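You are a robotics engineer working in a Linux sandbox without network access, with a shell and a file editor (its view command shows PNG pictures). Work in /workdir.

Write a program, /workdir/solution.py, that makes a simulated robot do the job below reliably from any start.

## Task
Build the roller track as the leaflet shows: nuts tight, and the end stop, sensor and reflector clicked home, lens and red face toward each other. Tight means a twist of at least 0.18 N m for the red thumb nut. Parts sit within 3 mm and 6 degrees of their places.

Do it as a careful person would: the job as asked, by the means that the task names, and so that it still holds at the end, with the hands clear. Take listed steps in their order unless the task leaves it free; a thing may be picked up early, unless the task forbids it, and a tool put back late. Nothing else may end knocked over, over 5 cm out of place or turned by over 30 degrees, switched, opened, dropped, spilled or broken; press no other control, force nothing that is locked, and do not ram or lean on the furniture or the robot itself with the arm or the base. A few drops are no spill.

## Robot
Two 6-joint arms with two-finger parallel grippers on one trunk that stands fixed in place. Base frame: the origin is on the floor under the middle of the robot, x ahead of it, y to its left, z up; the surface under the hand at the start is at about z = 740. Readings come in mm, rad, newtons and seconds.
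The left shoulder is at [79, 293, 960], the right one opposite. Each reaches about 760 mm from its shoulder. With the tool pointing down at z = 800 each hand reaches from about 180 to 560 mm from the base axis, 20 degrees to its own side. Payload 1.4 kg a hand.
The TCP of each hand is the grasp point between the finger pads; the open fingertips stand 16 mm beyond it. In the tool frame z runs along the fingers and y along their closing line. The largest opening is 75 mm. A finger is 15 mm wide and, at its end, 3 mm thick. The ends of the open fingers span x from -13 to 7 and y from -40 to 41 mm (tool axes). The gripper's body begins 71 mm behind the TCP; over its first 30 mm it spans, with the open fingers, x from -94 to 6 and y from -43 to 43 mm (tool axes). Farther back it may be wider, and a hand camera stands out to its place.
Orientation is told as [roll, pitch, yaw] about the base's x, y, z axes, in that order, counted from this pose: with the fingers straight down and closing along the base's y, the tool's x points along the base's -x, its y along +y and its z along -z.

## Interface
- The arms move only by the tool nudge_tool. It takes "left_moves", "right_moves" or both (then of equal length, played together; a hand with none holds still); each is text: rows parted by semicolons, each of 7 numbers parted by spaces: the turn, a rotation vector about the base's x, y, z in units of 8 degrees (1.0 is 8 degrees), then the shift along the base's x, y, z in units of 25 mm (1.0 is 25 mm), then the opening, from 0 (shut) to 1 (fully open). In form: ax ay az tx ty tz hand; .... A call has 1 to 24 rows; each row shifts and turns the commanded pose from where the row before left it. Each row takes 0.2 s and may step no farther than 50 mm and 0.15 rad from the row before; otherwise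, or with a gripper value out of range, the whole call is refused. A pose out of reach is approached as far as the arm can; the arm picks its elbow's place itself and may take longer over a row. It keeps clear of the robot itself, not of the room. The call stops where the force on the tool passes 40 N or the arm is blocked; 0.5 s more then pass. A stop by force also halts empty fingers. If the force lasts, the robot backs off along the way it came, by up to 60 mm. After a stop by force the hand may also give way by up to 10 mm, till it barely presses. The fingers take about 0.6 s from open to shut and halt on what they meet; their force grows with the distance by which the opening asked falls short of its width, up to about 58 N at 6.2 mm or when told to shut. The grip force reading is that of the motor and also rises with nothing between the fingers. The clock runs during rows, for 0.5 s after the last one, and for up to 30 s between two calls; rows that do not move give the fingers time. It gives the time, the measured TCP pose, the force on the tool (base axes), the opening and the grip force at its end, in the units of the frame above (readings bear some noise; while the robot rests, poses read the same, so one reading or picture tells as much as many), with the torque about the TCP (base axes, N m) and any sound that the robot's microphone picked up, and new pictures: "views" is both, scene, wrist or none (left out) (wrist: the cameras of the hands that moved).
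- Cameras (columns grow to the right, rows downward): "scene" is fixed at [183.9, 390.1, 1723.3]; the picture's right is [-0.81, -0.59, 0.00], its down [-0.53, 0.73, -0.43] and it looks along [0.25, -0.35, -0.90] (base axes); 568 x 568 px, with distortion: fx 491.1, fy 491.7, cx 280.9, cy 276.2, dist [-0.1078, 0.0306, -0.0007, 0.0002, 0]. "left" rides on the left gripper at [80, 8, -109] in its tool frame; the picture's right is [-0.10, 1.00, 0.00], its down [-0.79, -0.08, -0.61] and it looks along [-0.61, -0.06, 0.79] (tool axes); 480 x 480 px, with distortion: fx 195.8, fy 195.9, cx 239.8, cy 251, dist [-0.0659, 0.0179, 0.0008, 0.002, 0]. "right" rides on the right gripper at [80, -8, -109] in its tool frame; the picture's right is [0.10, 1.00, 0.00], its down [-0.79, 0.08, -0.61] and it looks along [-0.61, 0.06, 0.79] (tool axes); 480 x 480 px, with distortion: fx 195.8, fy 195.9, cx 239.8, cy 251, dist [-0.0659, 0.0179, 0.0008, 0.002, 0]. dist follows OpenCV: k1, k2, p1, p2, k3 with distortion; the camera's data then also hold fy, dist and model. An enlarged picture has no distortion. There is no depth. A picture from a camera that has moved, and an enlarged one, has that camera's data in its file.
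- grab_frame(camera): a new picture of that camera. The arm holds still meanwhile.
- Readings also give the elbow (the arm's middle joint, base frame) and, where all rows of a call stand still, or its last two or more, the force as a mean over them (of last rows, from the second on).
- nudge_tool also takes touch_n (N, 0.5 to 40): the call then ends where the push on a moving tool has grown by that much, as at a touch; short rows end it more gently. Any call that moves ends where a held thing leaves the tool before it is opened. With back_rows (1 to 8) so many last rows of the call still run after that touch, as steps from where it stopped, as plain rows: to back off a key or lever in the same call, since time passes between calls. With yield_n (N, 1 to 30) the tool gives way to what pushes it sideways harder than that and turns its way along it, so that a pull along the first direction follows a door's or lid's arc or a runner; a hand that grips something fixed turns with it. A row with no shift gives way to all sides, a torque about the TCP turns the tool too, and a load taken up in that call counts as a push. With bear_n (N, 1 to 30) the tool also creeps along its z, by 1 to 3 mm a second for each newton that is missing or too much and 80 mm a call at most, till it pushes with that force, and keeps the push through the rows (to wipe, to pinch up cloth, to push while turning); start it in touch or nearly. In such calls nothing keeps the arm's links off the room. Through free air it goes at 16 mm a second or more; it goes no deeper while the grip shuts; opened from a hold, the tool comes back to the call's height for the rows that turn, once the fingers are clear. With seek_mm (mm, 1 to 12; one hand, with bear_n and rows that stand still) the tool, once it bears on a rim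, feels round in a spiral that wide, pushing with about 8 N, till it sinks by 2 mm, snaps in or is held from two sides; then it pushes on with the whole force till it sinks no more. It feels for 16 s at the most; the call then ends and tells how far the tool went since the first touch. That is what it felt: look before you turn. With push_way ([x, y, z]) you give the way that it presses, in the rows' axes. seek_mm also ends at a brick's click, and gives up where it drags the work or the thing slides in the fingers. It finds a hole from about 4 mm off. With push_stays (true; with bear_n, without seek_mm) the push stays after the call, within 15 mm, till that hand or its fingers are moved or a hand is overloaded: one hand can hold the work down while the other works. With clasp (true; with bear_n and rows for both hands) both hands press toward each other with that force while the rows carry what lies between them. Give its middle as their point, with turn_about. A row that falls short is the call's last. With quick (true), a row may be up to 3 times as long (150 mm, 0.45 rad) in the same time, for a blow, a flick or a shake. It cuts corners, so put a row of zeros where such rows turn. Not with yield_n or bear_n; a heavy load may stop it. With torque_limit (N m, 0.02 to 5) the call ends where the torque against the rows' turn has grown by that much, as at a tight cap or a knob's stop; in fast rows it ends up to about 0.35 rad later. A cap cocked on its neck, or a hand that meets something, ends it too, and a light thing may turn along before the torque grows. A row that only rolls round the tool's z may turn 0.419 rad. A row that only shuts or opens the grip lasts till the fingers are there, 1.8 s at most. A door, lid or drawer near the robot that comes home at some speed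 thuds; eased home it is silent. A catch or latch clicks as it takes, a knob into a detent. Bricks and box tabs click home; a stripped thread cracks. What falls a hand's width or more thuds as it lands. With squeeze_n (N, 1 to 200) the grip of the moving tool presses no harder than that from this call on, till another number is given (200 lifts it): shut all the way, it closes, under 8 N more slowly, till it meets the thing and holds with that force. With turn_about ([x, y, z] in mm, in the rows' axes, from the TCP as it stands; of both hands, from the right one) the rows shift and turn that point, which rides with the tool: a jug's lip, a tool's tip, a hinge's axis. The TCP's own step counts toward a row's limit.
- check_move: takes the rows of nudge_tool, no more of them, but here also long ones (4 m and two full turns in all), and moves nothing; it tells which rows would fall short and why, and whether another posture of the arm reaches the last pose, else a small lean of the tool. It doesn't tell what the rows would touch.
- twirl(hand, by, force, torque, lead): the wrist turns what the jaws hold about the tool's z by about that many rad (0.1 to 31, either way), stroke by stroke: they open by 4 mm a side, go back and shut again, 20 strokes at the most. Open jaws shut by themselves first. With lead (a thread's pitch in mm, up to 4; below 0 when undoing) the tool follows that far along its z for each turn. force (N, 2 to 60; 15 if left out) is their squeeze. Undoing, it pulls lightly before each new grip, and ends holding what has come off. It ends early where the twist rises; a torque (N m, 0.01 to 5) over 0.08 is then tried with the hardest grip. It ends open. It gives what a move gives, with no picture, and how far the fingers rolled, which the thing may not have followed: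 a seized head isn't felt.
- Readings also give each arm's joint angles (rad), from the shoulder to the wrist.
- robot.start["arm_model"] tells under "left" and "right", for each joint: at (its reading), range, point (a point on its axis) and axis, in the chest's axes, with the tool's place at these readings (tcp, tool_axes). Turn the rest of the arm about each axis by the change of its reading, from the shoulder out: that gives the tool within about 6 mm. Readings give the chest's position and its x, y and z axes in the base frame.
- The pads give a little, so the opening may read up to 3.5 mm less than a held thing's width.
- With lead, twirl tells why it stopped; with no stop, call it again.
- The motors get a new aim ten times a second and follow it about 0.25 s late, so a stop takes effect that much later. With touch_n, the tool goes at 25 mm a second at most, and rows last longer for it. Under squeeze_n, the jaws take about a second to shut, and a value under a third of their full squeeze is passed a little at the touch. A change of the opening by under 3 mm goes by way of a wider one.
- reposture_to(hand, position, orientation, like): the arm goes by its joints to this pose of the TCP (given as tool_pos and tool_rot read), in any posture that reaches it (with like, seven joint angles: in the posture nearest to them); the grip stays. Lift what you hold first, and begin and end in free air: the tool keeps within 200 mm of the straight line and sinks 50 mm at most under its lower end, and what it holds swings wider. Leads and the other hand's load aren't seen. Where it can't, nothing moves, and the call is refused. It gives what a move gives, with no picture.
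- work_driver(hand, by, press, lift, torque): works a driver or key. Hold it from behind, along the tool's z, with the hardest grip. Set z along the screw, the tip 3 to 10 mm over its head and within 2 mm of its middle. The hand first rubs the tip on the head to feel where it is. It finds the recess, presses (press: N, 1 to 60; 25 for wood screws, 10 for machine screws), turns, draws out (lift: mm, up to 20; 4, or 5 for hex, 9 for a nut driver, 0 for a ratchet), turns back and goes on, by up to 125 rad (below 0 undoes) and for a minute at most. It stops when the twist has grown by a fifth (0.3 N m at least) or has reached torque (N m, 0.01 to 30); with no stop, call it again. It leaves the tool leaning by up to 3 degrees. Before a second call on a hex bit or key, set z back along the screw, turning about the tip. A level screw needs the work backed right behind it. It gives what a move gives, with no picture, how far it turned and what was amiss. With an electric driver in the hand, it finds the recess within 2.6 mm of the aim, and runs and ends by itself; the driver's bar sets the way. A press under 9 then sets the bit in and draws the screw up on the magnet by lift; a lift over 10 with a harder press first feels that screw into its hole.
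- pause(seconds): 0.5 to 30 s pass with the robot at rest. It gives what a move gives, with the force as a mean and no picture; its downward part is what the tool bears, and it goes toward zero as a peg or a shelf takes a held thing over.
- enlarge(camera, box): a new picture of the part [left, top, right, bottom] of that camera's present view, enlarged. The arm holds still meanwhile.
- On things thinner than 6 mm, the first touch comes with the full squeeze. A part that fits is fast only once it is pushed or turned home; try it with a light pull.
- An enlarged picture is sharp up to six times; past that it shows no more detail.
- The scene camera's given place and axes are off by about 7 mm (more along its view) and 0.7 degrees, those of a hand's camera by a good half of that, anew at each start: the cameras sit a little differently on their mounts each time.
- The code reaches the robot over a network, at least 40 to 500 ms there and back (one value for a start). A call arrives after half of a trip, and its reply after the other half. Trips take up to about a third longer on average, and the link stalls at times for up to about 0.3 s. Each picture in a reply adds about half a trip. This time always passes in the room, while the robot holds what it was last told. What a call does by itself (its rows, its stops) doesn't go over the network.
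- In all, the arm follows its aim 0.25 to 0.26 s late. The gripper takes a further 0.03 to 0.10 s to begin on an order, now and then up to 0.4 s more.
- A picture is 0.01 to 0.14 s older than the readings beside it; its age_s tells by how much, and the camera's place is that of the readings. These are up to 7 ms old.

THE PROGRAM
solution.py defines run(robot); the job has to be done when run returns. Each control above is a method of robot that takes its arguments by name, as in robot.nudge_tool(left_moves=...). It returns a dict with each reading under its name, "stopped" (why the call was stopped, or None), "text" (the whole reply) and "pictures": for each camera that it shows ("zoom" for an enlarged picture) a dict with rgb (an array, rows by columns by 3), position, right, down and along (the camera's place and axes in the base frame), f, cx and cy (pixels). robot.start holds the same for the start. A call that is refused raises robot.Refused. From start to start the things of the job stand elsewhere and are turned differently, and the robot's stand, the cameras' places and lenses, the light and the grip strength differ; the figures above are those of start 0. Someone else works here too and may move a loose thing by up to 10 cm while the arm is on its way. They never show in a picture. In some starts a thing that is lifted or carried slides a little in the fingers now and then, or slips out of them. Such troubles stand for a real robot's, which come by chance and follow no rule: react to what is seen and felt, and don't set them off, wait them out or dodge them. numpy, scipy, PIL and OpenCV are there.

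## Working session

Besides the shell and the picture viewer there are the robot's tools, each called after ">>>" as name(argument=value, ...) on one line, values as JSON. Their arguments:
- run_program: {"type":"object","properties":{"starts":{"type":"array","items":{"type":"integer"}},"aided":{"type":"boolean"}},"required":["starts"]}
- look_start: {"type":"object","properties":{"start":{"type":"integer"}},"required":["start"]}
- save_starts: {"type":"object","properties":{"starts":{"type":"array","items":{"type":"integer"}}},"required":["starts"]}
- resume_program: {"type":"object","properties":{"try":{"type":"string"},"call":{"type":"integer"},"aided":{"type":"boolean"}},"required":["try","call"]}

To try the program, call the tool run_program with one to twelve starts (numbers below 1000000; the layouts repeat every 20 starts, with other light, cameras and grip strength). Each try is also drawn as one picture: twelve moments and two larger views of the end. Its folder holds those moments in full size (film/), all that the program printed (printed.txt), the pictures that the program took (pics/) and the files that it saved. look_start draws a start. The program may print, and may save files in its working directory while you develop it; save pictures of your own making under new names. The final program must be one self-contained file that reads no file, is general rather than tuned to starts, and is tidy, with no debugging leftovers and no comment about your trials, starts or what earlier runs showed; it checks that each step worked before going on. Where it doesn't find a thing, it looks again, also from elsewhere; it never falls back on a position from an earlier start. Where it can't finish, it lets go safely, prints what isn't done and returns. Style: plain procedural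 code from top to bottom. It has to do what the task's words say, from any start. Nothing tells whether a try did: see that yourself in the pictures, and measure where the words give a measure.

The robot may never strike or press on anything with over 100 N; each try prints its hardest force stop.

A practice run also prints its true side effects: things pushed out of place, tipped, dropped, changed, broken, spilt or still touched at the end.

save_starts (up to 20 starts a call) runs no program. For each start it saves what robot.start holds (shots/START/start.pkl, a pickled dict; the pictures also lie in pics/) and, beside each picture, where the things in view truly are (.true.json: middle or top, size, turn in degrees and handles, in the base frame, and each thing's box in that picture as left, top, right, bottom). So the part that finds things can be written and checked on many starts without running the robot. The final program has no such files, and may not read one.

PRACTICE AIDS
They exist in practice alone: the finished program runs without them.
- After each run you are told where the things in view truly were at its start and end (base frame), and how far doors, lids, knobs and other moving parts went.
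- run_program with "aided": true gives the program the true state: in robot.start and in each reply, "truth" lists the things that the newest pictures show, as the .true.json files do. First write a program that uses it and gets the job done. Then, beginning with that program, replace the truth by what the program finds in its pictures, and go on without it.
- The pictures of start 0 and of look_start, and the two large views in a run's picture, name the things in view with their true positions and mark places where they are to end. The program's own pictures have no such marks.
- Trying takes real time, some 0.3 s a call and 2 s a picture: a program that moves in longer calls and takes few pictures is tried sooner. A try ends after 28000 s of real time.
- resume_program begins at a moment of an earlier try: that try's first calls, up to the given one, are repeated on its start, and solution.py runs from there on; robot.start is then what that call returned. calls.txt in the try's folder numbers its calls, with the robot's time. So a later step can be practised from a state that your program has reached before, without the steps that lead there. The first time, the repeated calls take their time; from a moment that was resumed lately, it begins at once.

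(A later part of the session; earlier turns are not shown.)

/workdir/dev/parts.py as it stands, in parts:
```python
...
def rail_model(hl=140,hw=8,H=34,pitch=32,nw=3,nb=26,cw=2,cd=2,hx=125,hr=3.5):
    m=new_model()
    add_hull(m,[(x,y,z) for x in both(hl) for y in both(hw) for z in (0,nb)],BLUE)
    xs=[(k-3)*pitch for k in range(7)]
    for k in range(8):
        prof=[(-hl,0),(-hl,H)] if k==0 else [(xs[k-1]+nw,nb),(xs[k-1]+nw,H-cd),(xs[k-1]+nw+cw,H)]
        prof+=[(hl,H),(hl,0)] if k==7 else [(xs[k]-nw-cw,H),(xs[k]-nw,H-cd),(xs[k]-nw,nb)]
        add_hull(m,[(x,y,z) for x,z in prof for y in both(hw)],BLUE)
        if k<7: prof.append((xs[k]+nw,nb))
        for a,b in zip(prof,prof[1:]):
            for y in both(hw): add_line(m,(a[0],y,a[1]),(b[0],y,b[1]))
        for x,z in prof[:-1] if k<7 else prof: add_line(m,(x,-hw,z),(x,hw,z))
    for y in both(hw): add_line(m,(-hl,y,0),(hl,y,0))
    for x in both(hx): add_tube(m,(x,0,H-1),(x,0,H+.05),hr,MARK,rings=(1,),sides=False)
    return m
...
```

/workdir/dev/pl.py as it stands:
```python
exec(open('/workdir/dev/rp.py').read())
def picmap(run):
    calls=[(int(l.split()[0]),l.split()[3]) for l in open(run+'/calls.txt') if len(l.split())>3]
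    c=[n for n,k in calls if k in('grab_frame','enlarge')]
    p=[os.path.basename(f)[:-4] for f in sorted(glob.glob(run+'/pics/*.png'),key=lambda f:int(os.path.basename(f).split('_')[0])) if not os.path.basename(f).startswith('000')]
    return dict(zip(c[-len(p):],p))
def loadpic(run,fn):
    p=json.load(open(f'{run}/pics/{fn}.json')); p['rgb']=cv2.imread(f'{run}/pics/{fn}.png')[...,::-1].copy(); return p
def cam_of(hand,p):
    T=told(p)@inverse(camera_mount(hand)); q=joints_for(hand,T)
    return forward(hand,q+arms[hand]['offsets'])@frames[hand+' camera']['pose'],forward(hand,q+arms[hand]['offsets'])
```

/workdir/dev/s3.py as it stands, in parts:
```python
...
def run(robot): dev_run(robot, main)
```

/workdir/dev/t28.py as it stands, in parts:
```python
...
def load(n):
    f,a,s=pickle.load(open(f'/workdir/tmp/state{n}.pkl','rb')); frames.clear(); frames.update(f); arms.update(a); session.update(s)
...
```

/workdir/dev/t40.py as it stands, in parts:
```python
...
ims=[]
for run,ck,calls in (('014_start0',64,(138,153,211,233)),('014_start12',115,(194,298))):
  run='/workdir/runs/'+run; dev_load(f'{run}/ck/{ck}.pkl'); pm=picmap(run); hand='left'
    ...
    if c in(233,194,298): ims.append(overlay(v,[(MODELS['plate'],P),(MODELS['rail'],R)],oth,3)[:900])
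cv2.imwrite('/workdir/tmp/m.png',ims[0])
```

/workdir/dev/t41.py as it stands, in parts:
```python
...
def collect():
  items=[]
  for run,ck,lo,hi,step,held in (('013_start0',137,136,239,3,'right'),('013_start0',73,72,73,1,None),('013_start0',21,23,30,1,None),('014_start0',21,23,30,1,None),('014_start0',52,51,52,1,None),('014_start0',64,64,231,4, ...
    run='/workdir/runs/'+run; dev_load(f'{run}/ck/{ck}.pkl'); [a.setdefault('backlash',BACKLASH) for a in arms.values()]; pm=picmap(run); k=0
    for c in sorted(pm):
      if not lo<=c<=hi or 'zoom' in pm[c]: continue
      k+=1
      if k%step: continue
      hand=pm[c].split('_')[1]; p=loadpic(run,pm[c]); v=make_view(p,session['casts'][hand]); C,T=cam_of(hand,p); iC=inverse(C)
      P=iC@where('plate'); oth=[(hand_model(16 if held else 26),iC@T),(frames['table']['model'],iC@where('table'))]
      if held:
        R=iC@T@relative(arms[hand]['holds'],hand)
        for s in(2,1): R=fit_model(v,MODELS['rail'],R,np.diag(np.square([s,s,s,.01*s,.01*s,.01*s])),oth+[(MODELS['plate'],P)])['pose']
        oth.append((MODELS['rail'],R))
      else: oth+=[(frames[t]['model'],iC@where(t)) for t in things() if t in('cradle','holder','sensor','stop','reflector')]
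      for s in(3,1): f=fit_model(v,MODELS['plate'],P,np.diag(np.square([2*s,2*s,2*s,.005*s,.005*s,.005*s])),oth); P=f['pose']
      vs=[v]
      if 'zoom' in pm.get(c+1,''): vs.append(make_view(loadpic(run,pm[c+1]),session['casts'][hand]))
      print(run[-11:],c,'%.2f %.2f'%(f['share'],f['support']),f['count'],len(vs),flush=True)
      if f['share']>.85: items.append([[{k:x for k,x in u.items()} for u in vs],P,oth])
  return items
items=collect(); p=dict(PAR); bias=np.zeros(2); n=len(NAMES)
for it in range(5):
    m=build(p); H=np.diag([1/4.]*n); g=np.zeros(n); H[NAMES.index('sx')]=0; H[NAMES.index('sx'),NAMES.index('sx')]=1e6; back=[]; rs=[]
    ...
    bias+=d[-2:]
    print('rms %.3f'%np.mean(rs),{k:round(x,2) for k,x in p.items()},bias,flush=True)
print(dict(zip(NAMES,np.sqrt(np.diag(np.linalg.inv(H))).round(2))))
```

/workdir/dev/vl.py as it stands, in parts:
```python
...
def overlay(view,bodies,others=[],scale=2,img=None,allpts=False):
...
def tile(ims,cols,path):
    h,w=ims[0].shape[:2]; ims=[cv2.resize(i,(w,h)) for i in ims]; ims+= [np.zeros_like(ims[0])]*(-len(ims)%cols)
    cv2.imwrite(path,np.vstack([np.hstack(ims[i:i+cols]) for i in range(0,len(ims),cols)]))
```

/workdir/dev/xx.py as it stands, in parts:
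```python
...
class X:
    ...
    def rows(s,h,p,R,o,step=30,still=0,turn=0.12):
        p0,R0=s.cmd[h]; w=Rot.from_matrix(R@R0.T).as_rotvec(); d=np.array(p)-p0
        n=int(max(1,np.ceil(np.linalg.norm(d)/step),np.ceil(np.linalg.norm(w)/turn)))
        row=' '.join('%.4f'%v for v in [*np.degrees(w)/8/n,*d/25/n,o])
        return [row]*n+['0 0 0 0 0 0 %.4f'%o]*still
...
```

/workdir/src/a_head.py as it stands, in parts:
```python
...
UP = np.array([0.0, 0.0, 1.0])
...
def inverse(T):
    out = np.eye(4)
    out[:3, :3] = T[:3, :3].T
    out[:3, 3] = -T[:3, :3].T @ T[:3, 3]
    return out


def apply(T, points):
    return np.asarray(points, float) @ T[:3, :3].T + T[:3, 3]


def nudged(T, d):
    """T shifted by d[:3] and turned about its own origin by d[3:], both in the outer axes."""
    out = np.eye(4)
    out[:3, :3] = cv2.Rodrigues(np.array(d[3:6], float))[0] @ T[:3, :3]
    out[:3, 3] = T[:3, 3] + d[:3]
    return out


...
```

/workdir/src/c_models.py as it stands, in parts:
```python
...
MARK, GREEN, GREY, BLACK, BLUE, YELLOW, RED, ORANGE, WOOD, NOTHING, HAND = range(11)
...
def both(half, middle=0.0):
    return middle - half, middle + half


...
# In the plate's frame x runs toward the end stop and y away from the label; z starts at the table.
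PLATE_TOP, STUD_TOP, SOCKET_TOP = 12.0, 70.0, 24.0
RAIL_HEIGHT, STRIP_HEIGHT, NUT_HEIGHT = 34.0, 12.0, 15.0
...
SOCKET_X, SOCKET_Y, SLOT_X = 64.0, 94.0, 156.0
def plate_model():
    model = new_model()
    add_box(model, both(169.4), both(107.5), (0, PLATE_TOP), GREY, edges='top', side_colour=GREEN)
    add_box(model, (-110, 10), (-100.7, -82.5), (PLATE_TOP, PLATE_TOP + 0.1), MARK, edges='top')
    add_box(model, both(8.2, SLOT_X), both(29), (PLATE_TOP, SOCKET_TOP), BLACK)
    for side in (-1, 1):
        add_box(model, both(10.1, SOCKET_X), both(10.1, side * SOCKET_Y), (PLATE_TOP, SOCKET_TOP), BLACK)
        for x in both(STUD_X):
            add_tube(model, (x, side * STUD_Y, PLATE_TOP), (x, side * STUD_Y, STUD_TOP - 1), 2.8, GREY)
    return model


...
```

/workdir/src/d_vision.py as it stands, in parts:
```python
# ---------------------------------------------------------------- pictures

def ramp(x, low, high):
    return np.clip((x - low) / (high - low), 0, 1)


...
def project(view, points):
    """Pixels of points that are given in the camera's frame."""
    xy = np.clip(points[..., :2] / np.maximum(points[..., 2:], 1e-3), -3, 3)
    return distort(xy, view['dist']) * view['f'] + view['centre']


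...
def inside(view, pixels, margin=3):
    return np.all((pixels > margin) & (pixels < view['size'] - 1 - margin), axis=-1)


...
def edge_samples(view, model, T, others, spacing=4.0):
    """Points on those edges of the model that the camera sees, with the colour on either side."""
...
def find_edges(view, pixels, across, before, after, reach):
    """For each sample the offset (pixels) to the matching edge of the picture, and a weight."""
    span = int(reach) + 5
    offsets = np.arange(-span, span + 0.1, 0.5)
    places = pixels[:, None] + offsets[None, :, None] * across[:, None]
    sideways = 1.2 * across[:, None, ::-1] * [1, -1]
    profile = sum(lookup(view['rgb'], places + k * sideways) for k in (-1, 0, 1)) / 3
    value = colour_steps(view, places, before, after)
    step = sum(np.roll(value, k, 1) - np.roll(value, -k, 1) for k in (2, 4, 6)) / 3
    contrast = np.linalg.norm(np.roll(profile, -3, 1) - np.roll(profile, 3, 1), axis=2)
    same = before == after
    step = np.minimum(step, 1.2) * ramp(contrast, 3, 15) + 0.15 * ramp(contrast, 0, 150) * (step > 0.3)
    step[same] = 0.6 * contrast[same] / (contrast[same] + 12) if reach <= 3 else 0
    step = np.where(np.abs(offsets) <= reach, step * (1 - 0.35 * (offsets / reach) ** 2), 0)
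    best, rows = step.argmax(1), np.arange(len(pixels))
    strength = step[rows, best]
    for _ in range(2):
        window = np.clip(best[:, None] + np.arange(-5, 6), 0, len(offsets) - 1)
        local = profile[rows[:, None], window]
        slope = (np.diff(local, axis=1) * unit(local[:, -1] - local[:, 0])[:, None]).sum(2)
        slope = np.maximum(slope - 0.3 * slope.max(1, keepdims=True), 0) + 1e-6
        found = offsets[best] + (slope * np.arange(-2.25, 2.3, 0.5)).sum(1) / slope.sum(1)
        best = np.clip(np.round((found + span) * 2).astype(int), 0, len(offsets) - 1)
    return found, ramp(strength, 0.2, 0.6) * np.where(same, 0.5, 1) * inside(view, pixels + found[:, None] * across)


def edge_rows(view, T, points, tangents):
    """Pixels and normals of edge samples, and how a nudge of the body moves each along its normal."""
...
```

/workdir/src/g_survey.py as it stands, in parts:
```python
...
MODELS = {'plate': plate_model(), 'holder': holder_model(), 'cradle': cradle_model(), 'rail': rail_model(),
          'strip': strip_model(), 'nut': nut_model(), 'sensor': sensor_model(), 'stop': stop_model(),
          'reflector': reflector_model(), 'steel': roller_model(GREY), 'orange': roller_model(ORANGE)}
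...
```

```bash
cd /workdir && python - <<'E'
import re
s=open('src/d_vision.py').read()
s=s.replace("        local = profile[rows[:, None], window]\n","        local = profile[rows[:, None], window] ** GAMMA\n")
s=s.replace("# ---------------------------------------------------------------- pictures\n","# ---------------------------------------------------------------- pictures\n\nGAMMA = 1.0\n\n")
open('src/d_vision.py','w').write(s)
s=open('dev/t41.py').read()
s=s.replace("items=collect();","GAMMA=float(sys.argv[1]); items=collect();").replace("      print(run[-11:]","      if 0: print(run[-11:]").replace("range(5)","range(8)").replace("    print('rms","    if it==7: print('rms")
s+='''
rec=[]
for vs,P,oth in items:
  for v in vs:
    pts,tan,ac,b,a=edge_samples(v,m,P,oth,3)
    if len(pts)<5: continue
    px,ac,J=edge_rows(v,P,pts,tan); fo,w=find_edges(v,px,ac,b,a,3); eye=inverse(P)[:3,3]
    for q,j,f_,w_,b_,a_ in zip(pts,J,fo,w,b,a):
      if w_<.5 or q[2]!=12 or GREEN not in(b_,a_): continue
      if abs(abs(q[1])-p['W'])<1e-3: nrm=np.array([0,np.sign(q[1]),0])
      elif abs(abs(q[0])-p['L'])<1e-3: nrm=np.array([np.sign(q[0]),0,0])
      else: continue
      e=eye-q; ang=np.arctan2(e@nrm,e[2]); perp=np.cos(ang)*nrm-np.sin(ang)*UP; k=j[:3]@(P[:3,:3]@perp)
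      rec.append((np.degrees(ang),f_/k,abs(k)))
rec=np.array(rec)
for lo in range(-80,70,10):
  mm=(rec[:,0]>=lo)&(rec[:,0]<lo+10)
  print(lo,*['| n %4d %+.2f'%(u.sum(),np.median(rec[u,1]) if u.any() else 0) for u in(mm&(rec[:,2]<.9),mm&(rec[:,2]>=.9)&(rec[:,2]<1.8),mm&(rec[:,2]>=1.8))])
'''
open('dev/t41.py','w').write(s)
E
for g in 1 2.2; do python dev/t41.py $g 2>&1 | sed 's/np.float64//g' | tail -80; done
```

```text
rms 0.206 {'L': (169.47), 'W': (107.49), 'sy': (62.06), 'sr': (2.56), 'st': (69.01), 'tr': (2.74), 'kx': (64.11), 'ky': (94.04), 'kh': (10.65), 'kt': (24.41), 'lx': (156.04), 'lhx': (8.67), 'lhy': (29.58), 'lt': (23.82), 'l0': (-110.16), 'l1': (10.18), 'm0': (-101.0), 'm1': (-82.74), 'sx': (125.0)} [0.35 0.54]
{'L': (0.06), 'W': (0.07), 'sy': (0.06), 'sr': (0.03), 'st': (0.19), 'tr': (0.11), 'kx': (0.05), 'ky': (0.06), 'kh': (0.04), 'kt': (0.09), 'lx': (0.06), 'lhx': (0.04), 'lhy': (0.04), 'lt': (0.11), 'l0': (0.13), 'l1': (0.12), 'm0': (0.07), 'm1': (0.06), 'sx': (0.0), 'bg': (0.03), 'bb': (0.04)}
-80 | n    0 +0.00 | n    0 +0.00 | n    0 +0.00
-70 | n  167 +0.52 | n    0 +0.00 | n    0 +0.00
-60 | n  677 +0.58 | n  144 +0.25 | n    0 +0.00
-50 | n   22 +0.43 | n   37 +0.27 | n    0 +0.00
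-40 | n    0 +0.00 | n    0 +0.00 | n    0 +0.00
-30 | n    0 +0.00 | n    0 +0.00 | n    0 +0.00
-20 | n  219 +0.48 | n 1286 +0.28 | n  335 +0.12
-10 | n    0 +0.00 | n    0 +0.00 | n    0 +0.00
0 | n    0 +0.00 | n    0 +0.00 | n    0 +0.00
10 | n    0 +0.00 | n 1482 +0.31 | n    0 +0.00
20 | n    0 +0.00 | n  767 +0.27 | n    0 +0.00
30 | n    0 +0.00 | n    0 +0.00 | n    0 +0.00
40 | n    0 +0.00 | n    0 +0.00 | n    0 +0.00
50 | n    0 +0.00 | n    0 +0.00 | n    0 +0.00
60 | n    0 +0.00 | n    0 +0.00 | n    0 +0.00
rms 0.197 {'L': (169.81), 'W': (107.61), 'sy': (62.02), 'sr': (2.75), 'st': (69.43), 'tr': (2.81), 'kx': (64.12), 'ky': (94.15), 'kh': (10.71), 'kt': (24.56), 'lx': (156.3), 'lhx': (8.75), 'lhy': (29.59), 'lt': (24.32), 'l0': (-110.37), 'l1': (9.86), 'm0': (-100.96), 'm1': (-82.94), 'sx': (125.0)} [0.14 0.16]
{'L': (0.06), 'W': (0.07), 'sy': (0.06), 'sr': (0.03), 'st': (0.2), 'tr': (0.12), 'kx': (0.05), 'ky': (0.06), 'kh': (0.03), 'kt': (0.08), 'lx': (0.08), 'lhx': (0.07), 'lhy': (0.04), 'lt': (0.11), 'l0': (0.14), 'l1': (0.12), 'm0': (0.07), 'm1': (0.06), 'sx': (0.0), 'bg': (0.03), 'bb': (0.03)}
Traceback (most recent call last):
  File "/workdir/dev/t41.py", line 89, in <module>
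    mm=(rec[:,0]>=lo)&(rec[:,0]<lo+10)
        ~~~^^^^^
IndexError: too many indices for array: array is 1-dimensional, but 2 were indexed
```

```bash
cd /workdir && sed -i 's/^rec=\[\]/rec=[]; m=build(p)/' dev/t41.py && for g in 2.2 2.8; do python dev/t41.py $g 2>&1 | sed 's/np.float64//g' | grep -v 'n    0 +0.00 | n    0 +0.00 | n    0' | tail -80; done
```

```text
rms 0.197 {'L': (169.81), 'W': (107.61), 'sy': (62.02), 'sr': (2.75), 'st': (69.43), 'tr': (2.81), 'kx': (64.12), 'ky': (94.15), 'kh': (10.71), 'kt': (24.56), 'lx': (156.3), 'lhx': (8.75), 'lhy': (29.59), 'lt': (24.32), 'l0': (-110.37), 'l1': (9.86), 'm0': (-100.96), 'm1': (-82.94), 'sx': (125.0)} [0.14 0.16]
{'L': (0.06), 'W': (0.07), 'sy': (0.06), 'sr': (0.03), 'st': (0.2), 'tr': (0.12), 'kx': (0.05), 'ky': (0.06), 'kh': (0.03), 'kt': (0.08), 'lx': (0.08), 'lhx': (0.07), 'lhy': (0.04), 'lt': (0.11), 'l0': (0.14), 'l1': (0.12), 'm0': (0.07), 'm1': (0.06), 'sx': (0.0), 'bg': (0.03), 'bb': (0.03)}
-70 | n  428 +0.22 | n   51 +0.13 | n    0 +0.00
-60 | n  959 +0.19 | n  173 +0.06 | n    0 +0.00
-50 | n   23 +0.12 | n   37 +0.06 | n    0 +0.00
-20 | n  324 +0.19 | n 1740 +0.10 | n  584 +0.05
-10 | n   78 +0.25 | n  105 +0.07 | n    0 +0.00
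10 | n    0 +0.00 | n 1484 +0.13 | n    0 +0.00
20 | n    0 +0.00 | n  770 +0.13 | n    0 +0.00
rms 0.199 {'L': (169.87), 'W': (107.63), 'sy': (61.99), 'sr': (2.82), 'st': (69.72), 'tr': (2.72), 'kx': (64.12), 'ky': (94.18), 'kh': (10.75), 'kt': (24.66), 'lx': (156.39), 'lhx': (8.8), 'lhy': (29.61), 'lt': (24.46), 'l0': (-110.41), 'l1': (9.75), 'm0': (-100.92), 'm1': (-83.0), 'sx': (125.0)} [0.08 0.07]
{'L': (0.07), 'W': (0.07), 'sy': (0.06), 'sr': (0.03), 'st': (0.22), 'tr': (0.14), 'kx': (0.05), 'ky': (0.06), 'kh': (0.04), 'kt': (0.08), 'lx': (0.08), 'lhx': (0.07), 'lhy': (0.04), 'lt': (0.11), 'l0': (0.14), 'l1': (0.13), 'm0': (0.07), 'm1': (0.06), 'sx': (0.0), 'bg': (0.04), 'bb': (0.04)}
-70 | n  431 +0.13 | n   49 +0.07 | n    0 +0.00
-60 | n  962 +0.09 | n  173 +0.00 | n    0 +0.00
-50 | n   23 +0.04 | n   37 +0.01 | n    0 +0.00
-20 | n  304 +0.09 | n 1611 +0.05 | n  467 +0.03
-10 | n   73 +0.16 | n  107 +0.01 | n    0 +0.00
10 | n    0 +0.00 | n 1483 +0.07 | n    0 +0.00
20 | n    0 +0.00 | n  770 +0.08 | n    0 +0.00
```

```bash
cd /workdir && python - <<'E'
s=open('src/d_vision.py').read()
s=s.replace("GAMMA = 1.0\n\n","").replace("        local = profile[rows[:, None], window] ** GAMMA\n","        local = profile[rows[:, None], window] ** 2.6    # blur is even in linear light\n")
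open('src/d_vision.py','w').write(s)
s=open('src/c_models.py').read()
s=s.replace("12.0, 70.0, 24.0","12.0, 70.0, 24.5").replace("both(169.4), both(107.5)","both(169.6), both(107.5)").replace("(-110, 10), (-100.7, -82.5)","(-110.2, 9.8), (-100.7, -82.8)")
s=s.replace("both(8.2, SLOT_X), both(29)","both(8.75, SLOT_X), both(29.55)").replace("both(10.1, SOCKET_X), both(10.1, side * SOCKET_Y)","both(10.7, SOCKET_X), both(10.7, side * SOCKET_Y)").replace("STUD_TOP - 1), 2.8, GREY","STUD_TOP - 0.7), 2.8, GREY")
open('src/c_models.py','w').write(s)
E
head -5 src/d_vision.py; sed -i 's/(138,153,211,233)/(138,153,168,186,211,221,259)/; s/(194,298)/(194,204,227,245,298)/' dev/t40.py; python dev/t40.py | grep share
```

```text
# ---------------------------------------------------------------- pictures


def ramp(x, low, high):
    return np.clip((x - low) / (high - low), 0, 1)
138 share 1.00 [[123.34, 61.12, 58.68], [-126.66, 61.62, 58.1]] sig [0.44 0.1  0.16 0.   0.   0.  ]
153 share 0.95 [[123.23, 61.39, 55.6], [-126.76, 61.2, 58.01]] sig [0.44 0.09 0.16 0.   0.   0.  ]
168 share 0.99 [[123.08, 61.03, 58.6], [-126.92, 61.41, 58.96]] sig [0.42 0.09 0.16 0.   0.   0.  ]
186 share 1.00 [[123.21, 61.21, 56.93], [-126.78, 61.5, 58.26]] sig [0.41 0.09 0.16 0.   0.   0.  ]
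211 share 0.98 [[123.92, 61.18, 58.79], [-126.08, 61.36, 58.92]] sig [0.45 0.09 0.17 0.   0.   0.  ]
221 share 0.97 [[123.4, 61.07, 53.09], [-126.58, 61.28, 56.07]] sig [0.44 0.09 0.16 0.   0.   0.  ]
259 share 0.97 [[123.0, 61.1, 59.03], [-127.0, 62.05, 59.81]] sig [0.43 0.09 0.15 0.   0.   0.  ]
194 share 0.96 [[122.69, 62.35, 58.7], [-127.31, 60.97, 59.51]] sig [0.45 0.1  0.19 0.   0.   0.  ]
204 share 0.97 [[122.45, 61.21, 59.12], [-127.55, 60.91, 60.51]] sig [0.48 0.1  0.19 0.   0.   0.  ]
227 share 0.99 [[122.96, 62.61, 58.66], [-127.03, 61.03, 59.81]] sig [0.47 0.1  0.19 0.   0.   0.  ]
245 share 0.96 [[123.02, 61.3, 55.9], [-126.97, 61.4, 56.69]] sig [0.44 0.1  0.18 0.   0.   0.  ]
298 share 0.97 [[122.58, 61.92, 40.31], [-127.38, 60.23, 44.33]] sig [0.48 0.11 0.17 0.   0.   0.  ]
```

```bash
cd /workdir && cat > dev/t42.py <<'E'
src=open('/workdir/dev/t41.py').read()
exec(src[:src.index("GAMMA=float")].replace("items.append([[{k:x for k,x in u.items()} for u in vs],P,oth])","items.append([vs,P,oth,run[-7:]+hand])").replace("for run,ck,lo,hi,step,held in (","for run,ck,lo,hi,step,held in (('014_start0',21,23,30,1,None),").replace("231,4,","231,2,").replace("260,4,","260,2,"))
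items=collect(); m=MODELS['plate']
for cam in sorted(set(i[3] for i in items)):
    H=np.diag(1/np.square([.02,.02,3,3,.02])); g=np.zeros(5)
    for vs,P,oth,c in items:
        if c!=cam: continue
        v=vs[0]
        for _ in range(2):
            pts,tan,ac,b,a=edge_samples(v,m,P,oth,3); px,ac,J=edge_rows(v,P,pts,tan); fo,w=find_edges(v,px,ac,b,a,2)
            w=w/(1+(fo/.8)**2)**2/0.35**2*min(.5,60/max(w.sum(),1)); Hp=np.linalg.inv((J.T*w)@J+np.diag([.01]*3+[100]*3)); e=(J.T*w)@fo
            if _==0: P=nudged(P,Hp@e)
        u=px-v['centre']; r2=((u/v['f'])**2).sum(1)
        A=np.c_[(u*ac).sum(1),u[:,1]*ac[:,1],ac,(u*ac).sum(1)*r2]; X=(J.T*w)@A
        H+=(A.T*w)@A-X.T@Hp@X; g+=(A.T*w)@fo-X.T@Hp@e
    print(cam,np.linalg.solve(H,g).round(4).tolist(),np.sqrt(np.diag(np.linalg.inv(H))).round(4).tolist())
E
python dev/t42.py; cat runs/014_start0/pics/163_left.json; echo; cat runs/014_start12/pics/230_left.json
```

```text
_start0left [-0.0018, -0.0003, 0.0326, 0.8586, -0.0016] [0.0021, 0.0014, 0.3418, 0.5966, 0.0014]
_start0right [0.0017, 0.0048, -0.6883, -0.3639, -0.0012] [0.0017, 0.001, 0.2118, 0.4416, 0.0011]
start12left [-0.0041, -0.0011, -0.7394, 0.3161, -0.0006] [0.0035, 0.0025, 0.5423, 0.9125, 0.0023]
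start12right [0.0001, 0.0004, -0.3385, 0.0181, 0.0] [0.0057, 0.0029, 0.649, 1.2361, 0.0026]
{"position": [470.9, 66.9, 879.9], "right": [0.9856, -0.1465, 0.0851], "down": [-0.1329, -0.3576, 0.9243], "along": [-0.105, -0.9223, -0.3719], "f": 195.8, "cx": 239.8, "cy": 251.0, "fy": 195.9, "dist": [-0.0659, 0.0179, 0.0008, 0.002, 0], "model": "radial", "age_s": 0.032}
{"position": [505.6, 121.9, 886.4], "right": [0.9952, -0.0734, 0.0656], "down": [-0.087, -0.3437, 0.935], "along": [-0.0461, -0.9362, -0.3485], "f": 195.8, "cx": 239.8, "cy": 251.0, "fy": 195.9, "dist": [-0.0659, 0.0179, 0.0008, 0.002, 0], "model": "radial", "age_s": 0.033}
```

```bash
cd /workdir && for s in 0 1 2 3 4 5 12 19; do python - <<E
import json,glob
for c in('left','right','scene'):
    f=glob.glob('/workdir/shots/$s/pics/*_'+c+'.json')
    if f:
        p=json.load(open(f[0])); print($s,c,p['f'],p['fy'],p['cx'],p['cy'],p['dist'],end=' | ')
print()
E
done
```

```text
0 left 195.8 195.9 239.8 251.0 [-0.0659, 0.0179, 0.0008, 0.002, 0] | 0 right 195.8 195.9 239.8 251.0 [-0.0659, 0.0179, 0.0008, 0.002, 0] | 0 scene 491.1 491.7 280.9 276.2 [-0.1078, 0.0306, -0.0007, 0.0002, 0] | 
1 left 195.8 195.9 239.8 251.0 [-0.0659, 0.0179, 0.0008, 0.002, 0] | 1 right 195.8 195.9 239.8 251.0 [-0.0659, 0.0179, 0.0008, 0.002, 0] | 1 scene 483.1 483.7 280.9 276.2 [-0.1078, 0.0306, -0.0007, 0.0002, 0] | 
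2 left 195.8 195.9 239.8 251.0 [-0.0659, 0.0179, 0.0008, 0.002, 0] | 2 right 195.8 195.9 239.8 251.0 [-0.0659, 0.0179, 0.0008, 0.002, 0] | 2 scene 669.3 670.1 280.9 276.2 [-0.1078, 0.0306, -0.0007, 0.0002, 0] | 
3 left 195.8 195.9 239.8 251.0 [-0.0659, 0.0179, 0.0008, 0.002, 0] | 3 right 195.8 195.9 239.8 251.0 [-0.0659, 0.0179, 0.0008, 0.002, 0] | 3 scene 555.4 556.1 280.9 276.2 [-0.1078, 0.0306, -0.0007, 0.0002, 0] | 
4 left 195.8 195.9 239.8 251.0 [-0.0659, 0.0179, 0.0008, 0.002, 0] | 4 right 195.8 195.9 239.8 251.0 [-0.0659, 0.0179, 0.0008, 0.002, 0] | 4 scene 565.5 566.3 280.9 276.2 [-0.1078, 0.0306, -0.0007, 0.0002, 0] | 
5 left 195.8 195.9 239.8 251.0 [-0.0659, 0.0179, 0.0008, 0.002, 0] | 5 right 195.8 195.9 239.8 251.0 [-0.0659, 0.0179, 0.0008, 0.002, 0] | 5 scene 524.9 525.6 280.9 276.2 [-0.1078, 0.0306, -0.0007, 0.0002, 0] | 
12 left 195.8 195.9 239.8 251.0 [-0.0659, 0.0179, 0.0008, 0.002, 0] | 12 right 195.8 195.9 239.8 251.0 [-0.0659, 0.0179, 0.0008, 0.002, 0] | 12 scene 692.4 693.3 280.9 276.2 [-0.1078, 0.0306, -0.0007, 0.0002, 0] | 
19 left 195.8 195.9 239.8 251.0 [-0.0659, 0.0179, 0.0008, 0.002, 0] | 19 right 195.8 195.9 239.8 251.0 [-0.0659, 0.0179, 0.0008, 0.002, 0] | 19 scene 522.6 523.2 280.9 276.2 [-0.1078, 0.0306, -0.0007, 0.0002, 0] | 
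```

```bash
cd /workdir && grep -e TRIAL -e ' line ' -e pressed -e CALL -e 'push move' runs/014_start0/log.txt | sed -n '/TRIAL/,$p' | cut -c1-330
```

```text
 120  176.7 TRIAL (0, 0) plain
 125  182.1 line rail 1 62.0 [[-4.96, -1.59, -3.34], [-4.95, -1.81, -4.56]]
 131  189.3 line rail 1 62.0 [[0.78, -1.01, 0.53], [0.78, -1.01, 0.16]]
 136  195.0 line rail 1 62.0 [[0.31, 0.71, -0.3], [0.31, 0.58, 0.39]]
 137  198.0   arrive l push move [-1.  0. -9.] off [-0.35 -0.43 -6.48] dq [  1   4  20 -28  -2  -1] F [-4.1  2.8  0.1]
 138  198.0 pressed [[-0.76, -1.03, 46.12], [-0.76, -0.46, 45.51]]
 140  201.1 TRIAL (0, 0) plain
 146  208.3 line rail 1 62.0 [[-0.1, -0.35, -1.84], [-0.1, -0.59, -2.81]]
 151  214.0 line rail 1 62.0 [[0.18, -0.78, 0.68], [0.18, -0.5, -0.89]]
 152  216.6   arrive l push move [ 0. -0. -9.] off [ 0.2   0.22 -6.96] dq [ 1 15 -1 -7  4  1] F [ 2.4 -1.6  2.8]
 153  216.6 pressed [[-1.07, -0.67, 43.12], [-1.06, -0.82, 45.28]]
 155  219.7 TRIAL (1, 0) plain
 161  226.9 line rail 1 62.0 [[-0.48, 0.29, 2.49], [-0.48, 0.04, 2.86]]
 166  232.8 line rail 1 62.0 [[-0.25, -0.03, 2.5], [-0.25, -0.14, 2.67]]
 167  235.8   arrive l push move [  0.  -0. -12.] off [-0.28  0.9  -5.62] dq [ -3   8   7 -10  -7  -3] F [0.4 0.7 1.4]
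 168  235.8 pressed [[-1.08, -1.17, 46.18], [-1.08, -0.72, 46.33]]
 170  238.7 TRIAL (0, 1.2) plain
 176  246.0 line rail 1 62.0 [[0.57, 0.87, 3.99], [0.57, 1.0, 3.06]]
 181  251.8 line rail 1 62.0 [[-0.51, -1.07, 1.61], [-0.5, -0.68, 2.0]]
 184  255.1 line rail 1 62.0 [[0.03, -0.17, -1.1], [0.03, -0.47, -0.54]]
 185  257.7   arrive l push move [ 0.  0. -8.] off [-1.34  0.3  -6.69] dq [  1   5  18 -20   0   2] F [ 0.5 -0.5  1.4]
 186  257.7 pressed [[-0.98, -1.05, 44.55], [-0.98, -0.78, 45.7]]
 188  260.9 TRIAL (2, 0) seek
 194  268.2 line rail 1 62.0 [[-0.83, -0.37, 0.18], [-0.83, -0.3, 0.96]]
 199  273.9 line rail 1 62.0 [[-1.34, -1.19, 0.38], [-1.33, -0.93, 1.99]]
 204  279.9 line rail 1 62.0 [[0.54, -0.63, -2.87], [0.54, -0.56, -2.74]]
 209  285.8 line rail 1 62.0 [[-0.45, -0.7, -1.91], [-0.45, -0.97, -0.59]]
 210  288.4   arrive l push move [ 1. -0. -8.] off [-0.94  1.07 -6.03] dq [-2  8  9 -9 -6 -2] F [ 0.3 -0.4  1.7]
 211  288.4 pressed [[-0.06, -1.1, 46.22], [-0.06, -0.92, 46.48]]
 213  291.4 TRIAL (0, 2) seek
 219  298.7 line rail 1 62.0 [[0.07, 0.11, 0.13], [0.07, 0.29, -1.65]]
 220  301.3   arrive l push move [-0. -0. -8.] off [-1.64  0.73 -9.41] dq [ 1 18  1 -5 -1  1] F [ 0.4 -0.2  0.8]
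 221  301.3 pressed [[-0.92, -0.9, 40.5], [-0.9, -0.7, 43.29]]
 223  304.6 TRIAL (-2, -2) seek
 229  311.7 line rail 1 62.0 [[-0.09, -0.6, -0.98], [-0.09, -0.22, -0.82]]
 230  314.2   arrive l push move [ 0. -0. -8.] off [ 0.99 -1.08  4.55] dq [ 1 -5 -9  7  0 -1] F [-2.4  2.5  5.5]
 231  314.2 pressed [[-0.81, -1.21, 58.09], [-0.81, -0.96, 57.22]]
 232  321.8 CALL nudge_tool {'bear_n': 8, 'push_way': [0.008084275801884012, -0.006450612589366535, -0.9999465156107005], 'seek_mm': 4} -> stopped in row 3 (left hand): it sank and bears again, or is held from two sides; the commanded pose is now the measured one | left joints allow a turn about the tool's z of: [1.047, -2.967] 
 236  327.9 TRIAL (0, 0) seek
 242  335.1 line rail 1 62.0 [[-1.86, -1.15, -3.69], [-1.86, -0.93, -2.15]]
 247  340.9 line rail 1 62.0 [[-1.07, -1.95, -1.46], [-1.07, -2.32, -1.66]]
 252  346.7 line rail 1 62.0 [[-0.65, 0.2, 1.05], [-0.65, -0.76, 0.11]]
 257  352.5 line rail 1 62.0 [[-0.56, 0.37, 4.6], [-0.55, -0.11, 2.8]]
 258  355.7   arrive l push move [ -1.  -1. -12.] off [ 0.18  0.9  -5.38] dq [-2 11  0 -3 -3 -5] F [-0.7  1.   1.4]
 259  355.7 pressed [[-1.01, -1.05, 46.36], [-1.01, -0.04, 47.21]]
```

```bash
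cd /workdir && cat > dev/t43.py <<'E'
src=open('/workdir/dev/t41.py').read()
exec(src[:src.index("GAMMA=float")].replace("('013_start0',73,72,73,1,None),('013_start0',21,23,30,1,None),('014_start0',21,23,30,1,None),('014_start0',52,51,52,1,None),","").replace("('014_start12',104,103,104,1,None),('014_start12',21,78,85,1,None),",""))
items=collect(); m=MODELS['plate']; ims=[]
for vs,P,oth in items[2:3]+items[8:9]+items[11:12]+items[-2:-1]:
  v=vs[-1]
  for c in((64,94,18),(64,-94,18),(156,0,18)):
    px=project(v,apply(P,[c]))[0]
    if not inside(v,px,10): continue
    r=int(np.clip(30*v['f'][0]/np.linalg.norm(apply(P,c)),12,200)); k=max(1,round(200/r))
    im=overlay(v,[(m,P)],oth,k,allpts=False); x,y=(px*k).astype(int); im=np.pad(im,((r*k,r*k),(r*k,r*k),(0,0)))[y:y+2*r*k,x:x+2*r*k]
    ims.append(cv2.resize(im,(360,360)))
tile(ims,4,'/workdir/tmp/m.png')
E
python dev/t43.py
```

```text
(no output)
```

View /workdir/tmp/m.png

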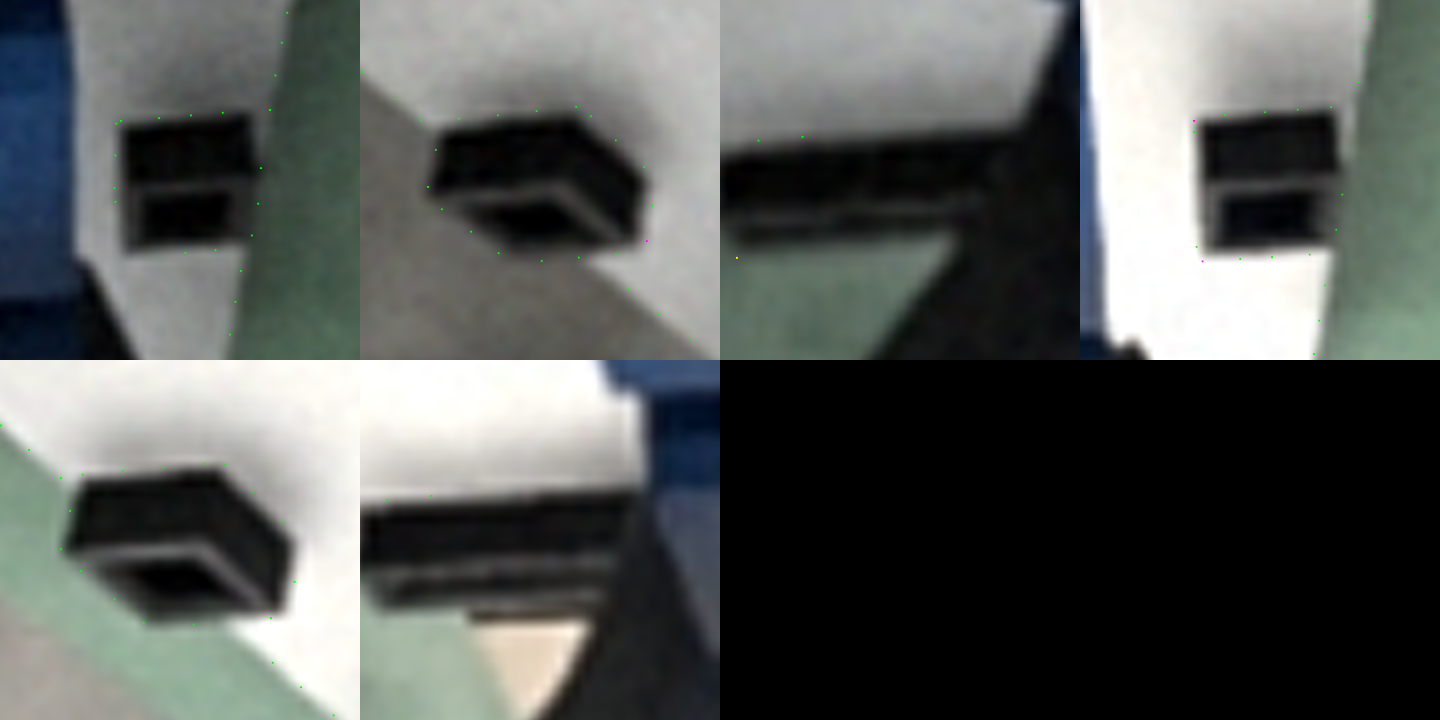

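```bash
cd /workdir
cat dev/t28.py; cat dev/t23.py; cat dev/rp.py; grep -A3 'width rail 1' runs/014_start0/log.txt runs/014_start12/log.txt | grep arrive | cut -c1-200
```

```text
# offline dry run of the planner on the surveyed layouts
exec(open('/workdir/dev/rp.py').read())
def load(n):
    f,a,s=pickle.load(open(f'/workdir/tmp/state{n}.pkl','rb')); frames.clear(); frames.update(f); arms.update(a); session.update(s)
def setpose(name,T): frames[name].update(parent='table',pose=inverse(where('table'))@T)
def desc(hand,grip,T):
    G=T@grip['pose']; return f"{hand[0]} tilt{np.degrees(np.arccos(-G[2,2])):.0f} w{grip['width']:.0f} s{strain(hand,G):.1f}"
def dry(name,targets,lift):
    t=time.time(); endings=holds(name,targets,lift,True,30)
    if not endings: print('   ',name,'NO ENDING'); return
    msg=''
    for k in range(2):
        plan=direct_plan(name,endings)
        if plan:
            T=[e for e in endings if e[1]==plan[0] and e[2] is plan[1]][0][3]
            msg+=desc(*plan,where(name))+' -> '+desc(*plan,T); setpose(name,T); break
        begs=holds(name,[where(name)],20,False,8)
        if not begs: msg+='DRAG r=%.0f'%min(np.hypot(where(name)[0,3]-60,where(name)[1,3]-s) for s in both(300)); setpose(name,targets[0]); break
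        sp=best_spot(name,begs,endings)
        if not sp: msg+='NO SPOT'; setpose(name,targets[0]); break
        msg+=desc(sp[0],sp[1],where(name))+' park %s %.0f; '%(np.round(sp[2][:3,3]),yaw_of(sp[2])); setpose(name,sp[2])
    if 'park' in msg or msg[0] in 'DN' or V: print('   ',name,msg,'%.1fs'%(time.time()-t))
V=False
if __name__=='__main__':
  for n in map(int,sys.argv[1:]):
    load(n); P=where('plate')
    for dx in range(0,260,5):
        Q=shift(-dx,0,0)@P; studs=apply(Q,[(x,y,0) for x in both(STUD_X) for y in both(STUD_Y)])
        if max(min(np.hypot(p[0]-60,p[1]-s) for s in both(300)) for p in studs)<475: break
    sweep=new_model(); add_box(sweep,both(170),(-108-dx,108),(0,100),GREY)
    blk={k:round(v) for k,v in room(sweep,P,['plate']).items() if v<15}
    print(n,'plate to',np.round(Q[:2,3]),'dx',dx,blk)
    for name in blk:
        if name in LOOSE:
            t=time.time(); begs=holds(name,[where(name)],20,False,8)
            ends=[(0,h,g,None) for h in HANDS for g in GRIPS[kind_of(name)] if g['final']]
            sp=best_spot(name,begs,ends,[(sweep,P)]) if begs else None
            print('    clear',name,sp and (desc(sp[0],sp[1],where(name)),np.round(sp[2][:3,3])),'%.1fs'%(time.time()-t))
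            if sp: setpose(name,sp[2])
    setpose('plate',Q)
    near=lambda names:sorted(names,key=lambda k:min(np.hypot(where(k)[0,3]-60,where(k)[1,3]-s) for s in both(300)))
    for name,y in zip(near(things('rail')),(62,-62)): dry(name,[Q@shift(0,y,12)@rot_z(a) for a in (0,180)],65)
    for name,k in zip(things('steel')+things('orange'),(0,1,2,3,5,4,6)): dry(name,[Q@shift(NOTCHES[k],0,39.5)@rot_z(a) for a in (90,-90)],30)
    for name,y in zip(near(things('strip')),(62,-62)): dry(name,[Q@shift(0,y,46)@rot_z(a) for a in (0,180)],30)
    for name,(x,y) in zip(near(things('nut')),[(x,y) for x in both(125) for y in (62,-62)]): dry(name,[Q@shift(x,y,58)@rot_z(a) for a in range(0,360,15)],20)
    dry('stop',[Q@shift(SLOT_X,0,12)@rot_z(a) for a in (90,-90)],25)
    dry('sensor',[Q@shift(64,-94,12)@rot_z(90)],25); dry('reflector',[Q@shift(64,94,12)@rot_z(-90)],25)
exec(open('/workdir/dev/rp.py').read())
NAMES={'rail':'notched rail','strip':'guide strip','nut':'red thumb nut','steel':'steel roller','orange':'orange roller','stop':'end stop'}
def follow(*a,**k): take_readings(session['robot'].nudge_tool())
for n in map(int,sys.argv[1:]):
    t=time.time(); begin(Replay(recdir(n))); find_everything(); A=[];B=[];N=[]
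    for name in things():
        k=kind_of(name)
        if k in NAMES:
            c=np.array([x['centre'][:2] for x in truth(n) if x['name']==NAMES[k]]); p=where(name)[:2,3]
            j=np.linalg.norm(c-p,axis=1).argmin(); A.append(p);B.append(c[j]);N.append(name)
    A=np.array(A);B=np.array(B); a=A-A.mean(0);b=B-B.mean(0)
    ang=np.arctan2((a[:,0]*b[:,1]-a[:,1]*b[:,0]).sum(),(a*b).sum()); R=rot_z(np.degrees(ang))[:2,:2]
    res=np.linalg.norm(a@R.T-b,axis=1)
    c=frames['table']['model']['solids'][0]['corners'][1::2,:2]
    print(n,'res %.1f max %.1f'%(res.mean(),res.max()),N[res.argmax()],'tz %.1f'%where('table')[2,3],'holder %.0f'%yaw_of(where('holder')),'sensor z %.1f'%frames['sensor']['pose'][2,3],'table',np.round(c[np.argsort(c[:,0])[:2]]).ravel(),'%.0fs'%(time.time()-t),1000*arms['left']['backlash'],1000*arms['right']['backlash'])
    pickle.dump((frames,arms,{k:v for k,v in session.items() if k!='robot'}),open(f'/workdir/tmp/state{n}.pkl','wb'))
# replay of the survey recordings
exec(open('/workdir/dev/vl.py').read())
import json,time
def recdir(n): return glob.glob(f'/workdir/runs/01[012]_start{n}')[0]
class Replay:
        s.start,s.rec=pickle.load(open(path+'/rec.pkl','rb')); s.i=0
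    def __getattr__(s,k):
        def f(**kw):
            kk,_,r=s.rec[s.i]; s.i+=1; assert kk==k,(kk,k); return r
        return f
def truth(n):
    out={}
    for f in glob.glob(f'/workdir/shots/{n}/pics/*.true.json'):
        for t in json.load(open(f))['things']: out[(t['name'],)+tuple(t['centre'])]=t
    return list(out.values())
def replay_survey(n):
    r=Replay(recdir(n)); begin(r); views=[]
    for k in range(7):
        take_readings(r.nudge_tool())
        for hand in HANDS:
            views.append(snap(hand))
            if len(views)<=4: measure_fingers(views[-1])
    return views
runs/014_start0/log.txt-  61   99.4   arrive l free move [ 0.  0. 25.] off [-1.59 -0.52 -6.29] dq [  1  21 -16   9   0   0] F [ 0.  -0.1 -2.6]
runs/014_start12/log.txt- 112  210.1   arrive l free move [-0.  0. 25.] off [-4.68 -1.13 -9.64] dq [ 0 24 -8 13  2  0] F [ 0.2  0.3 -3.1]
```

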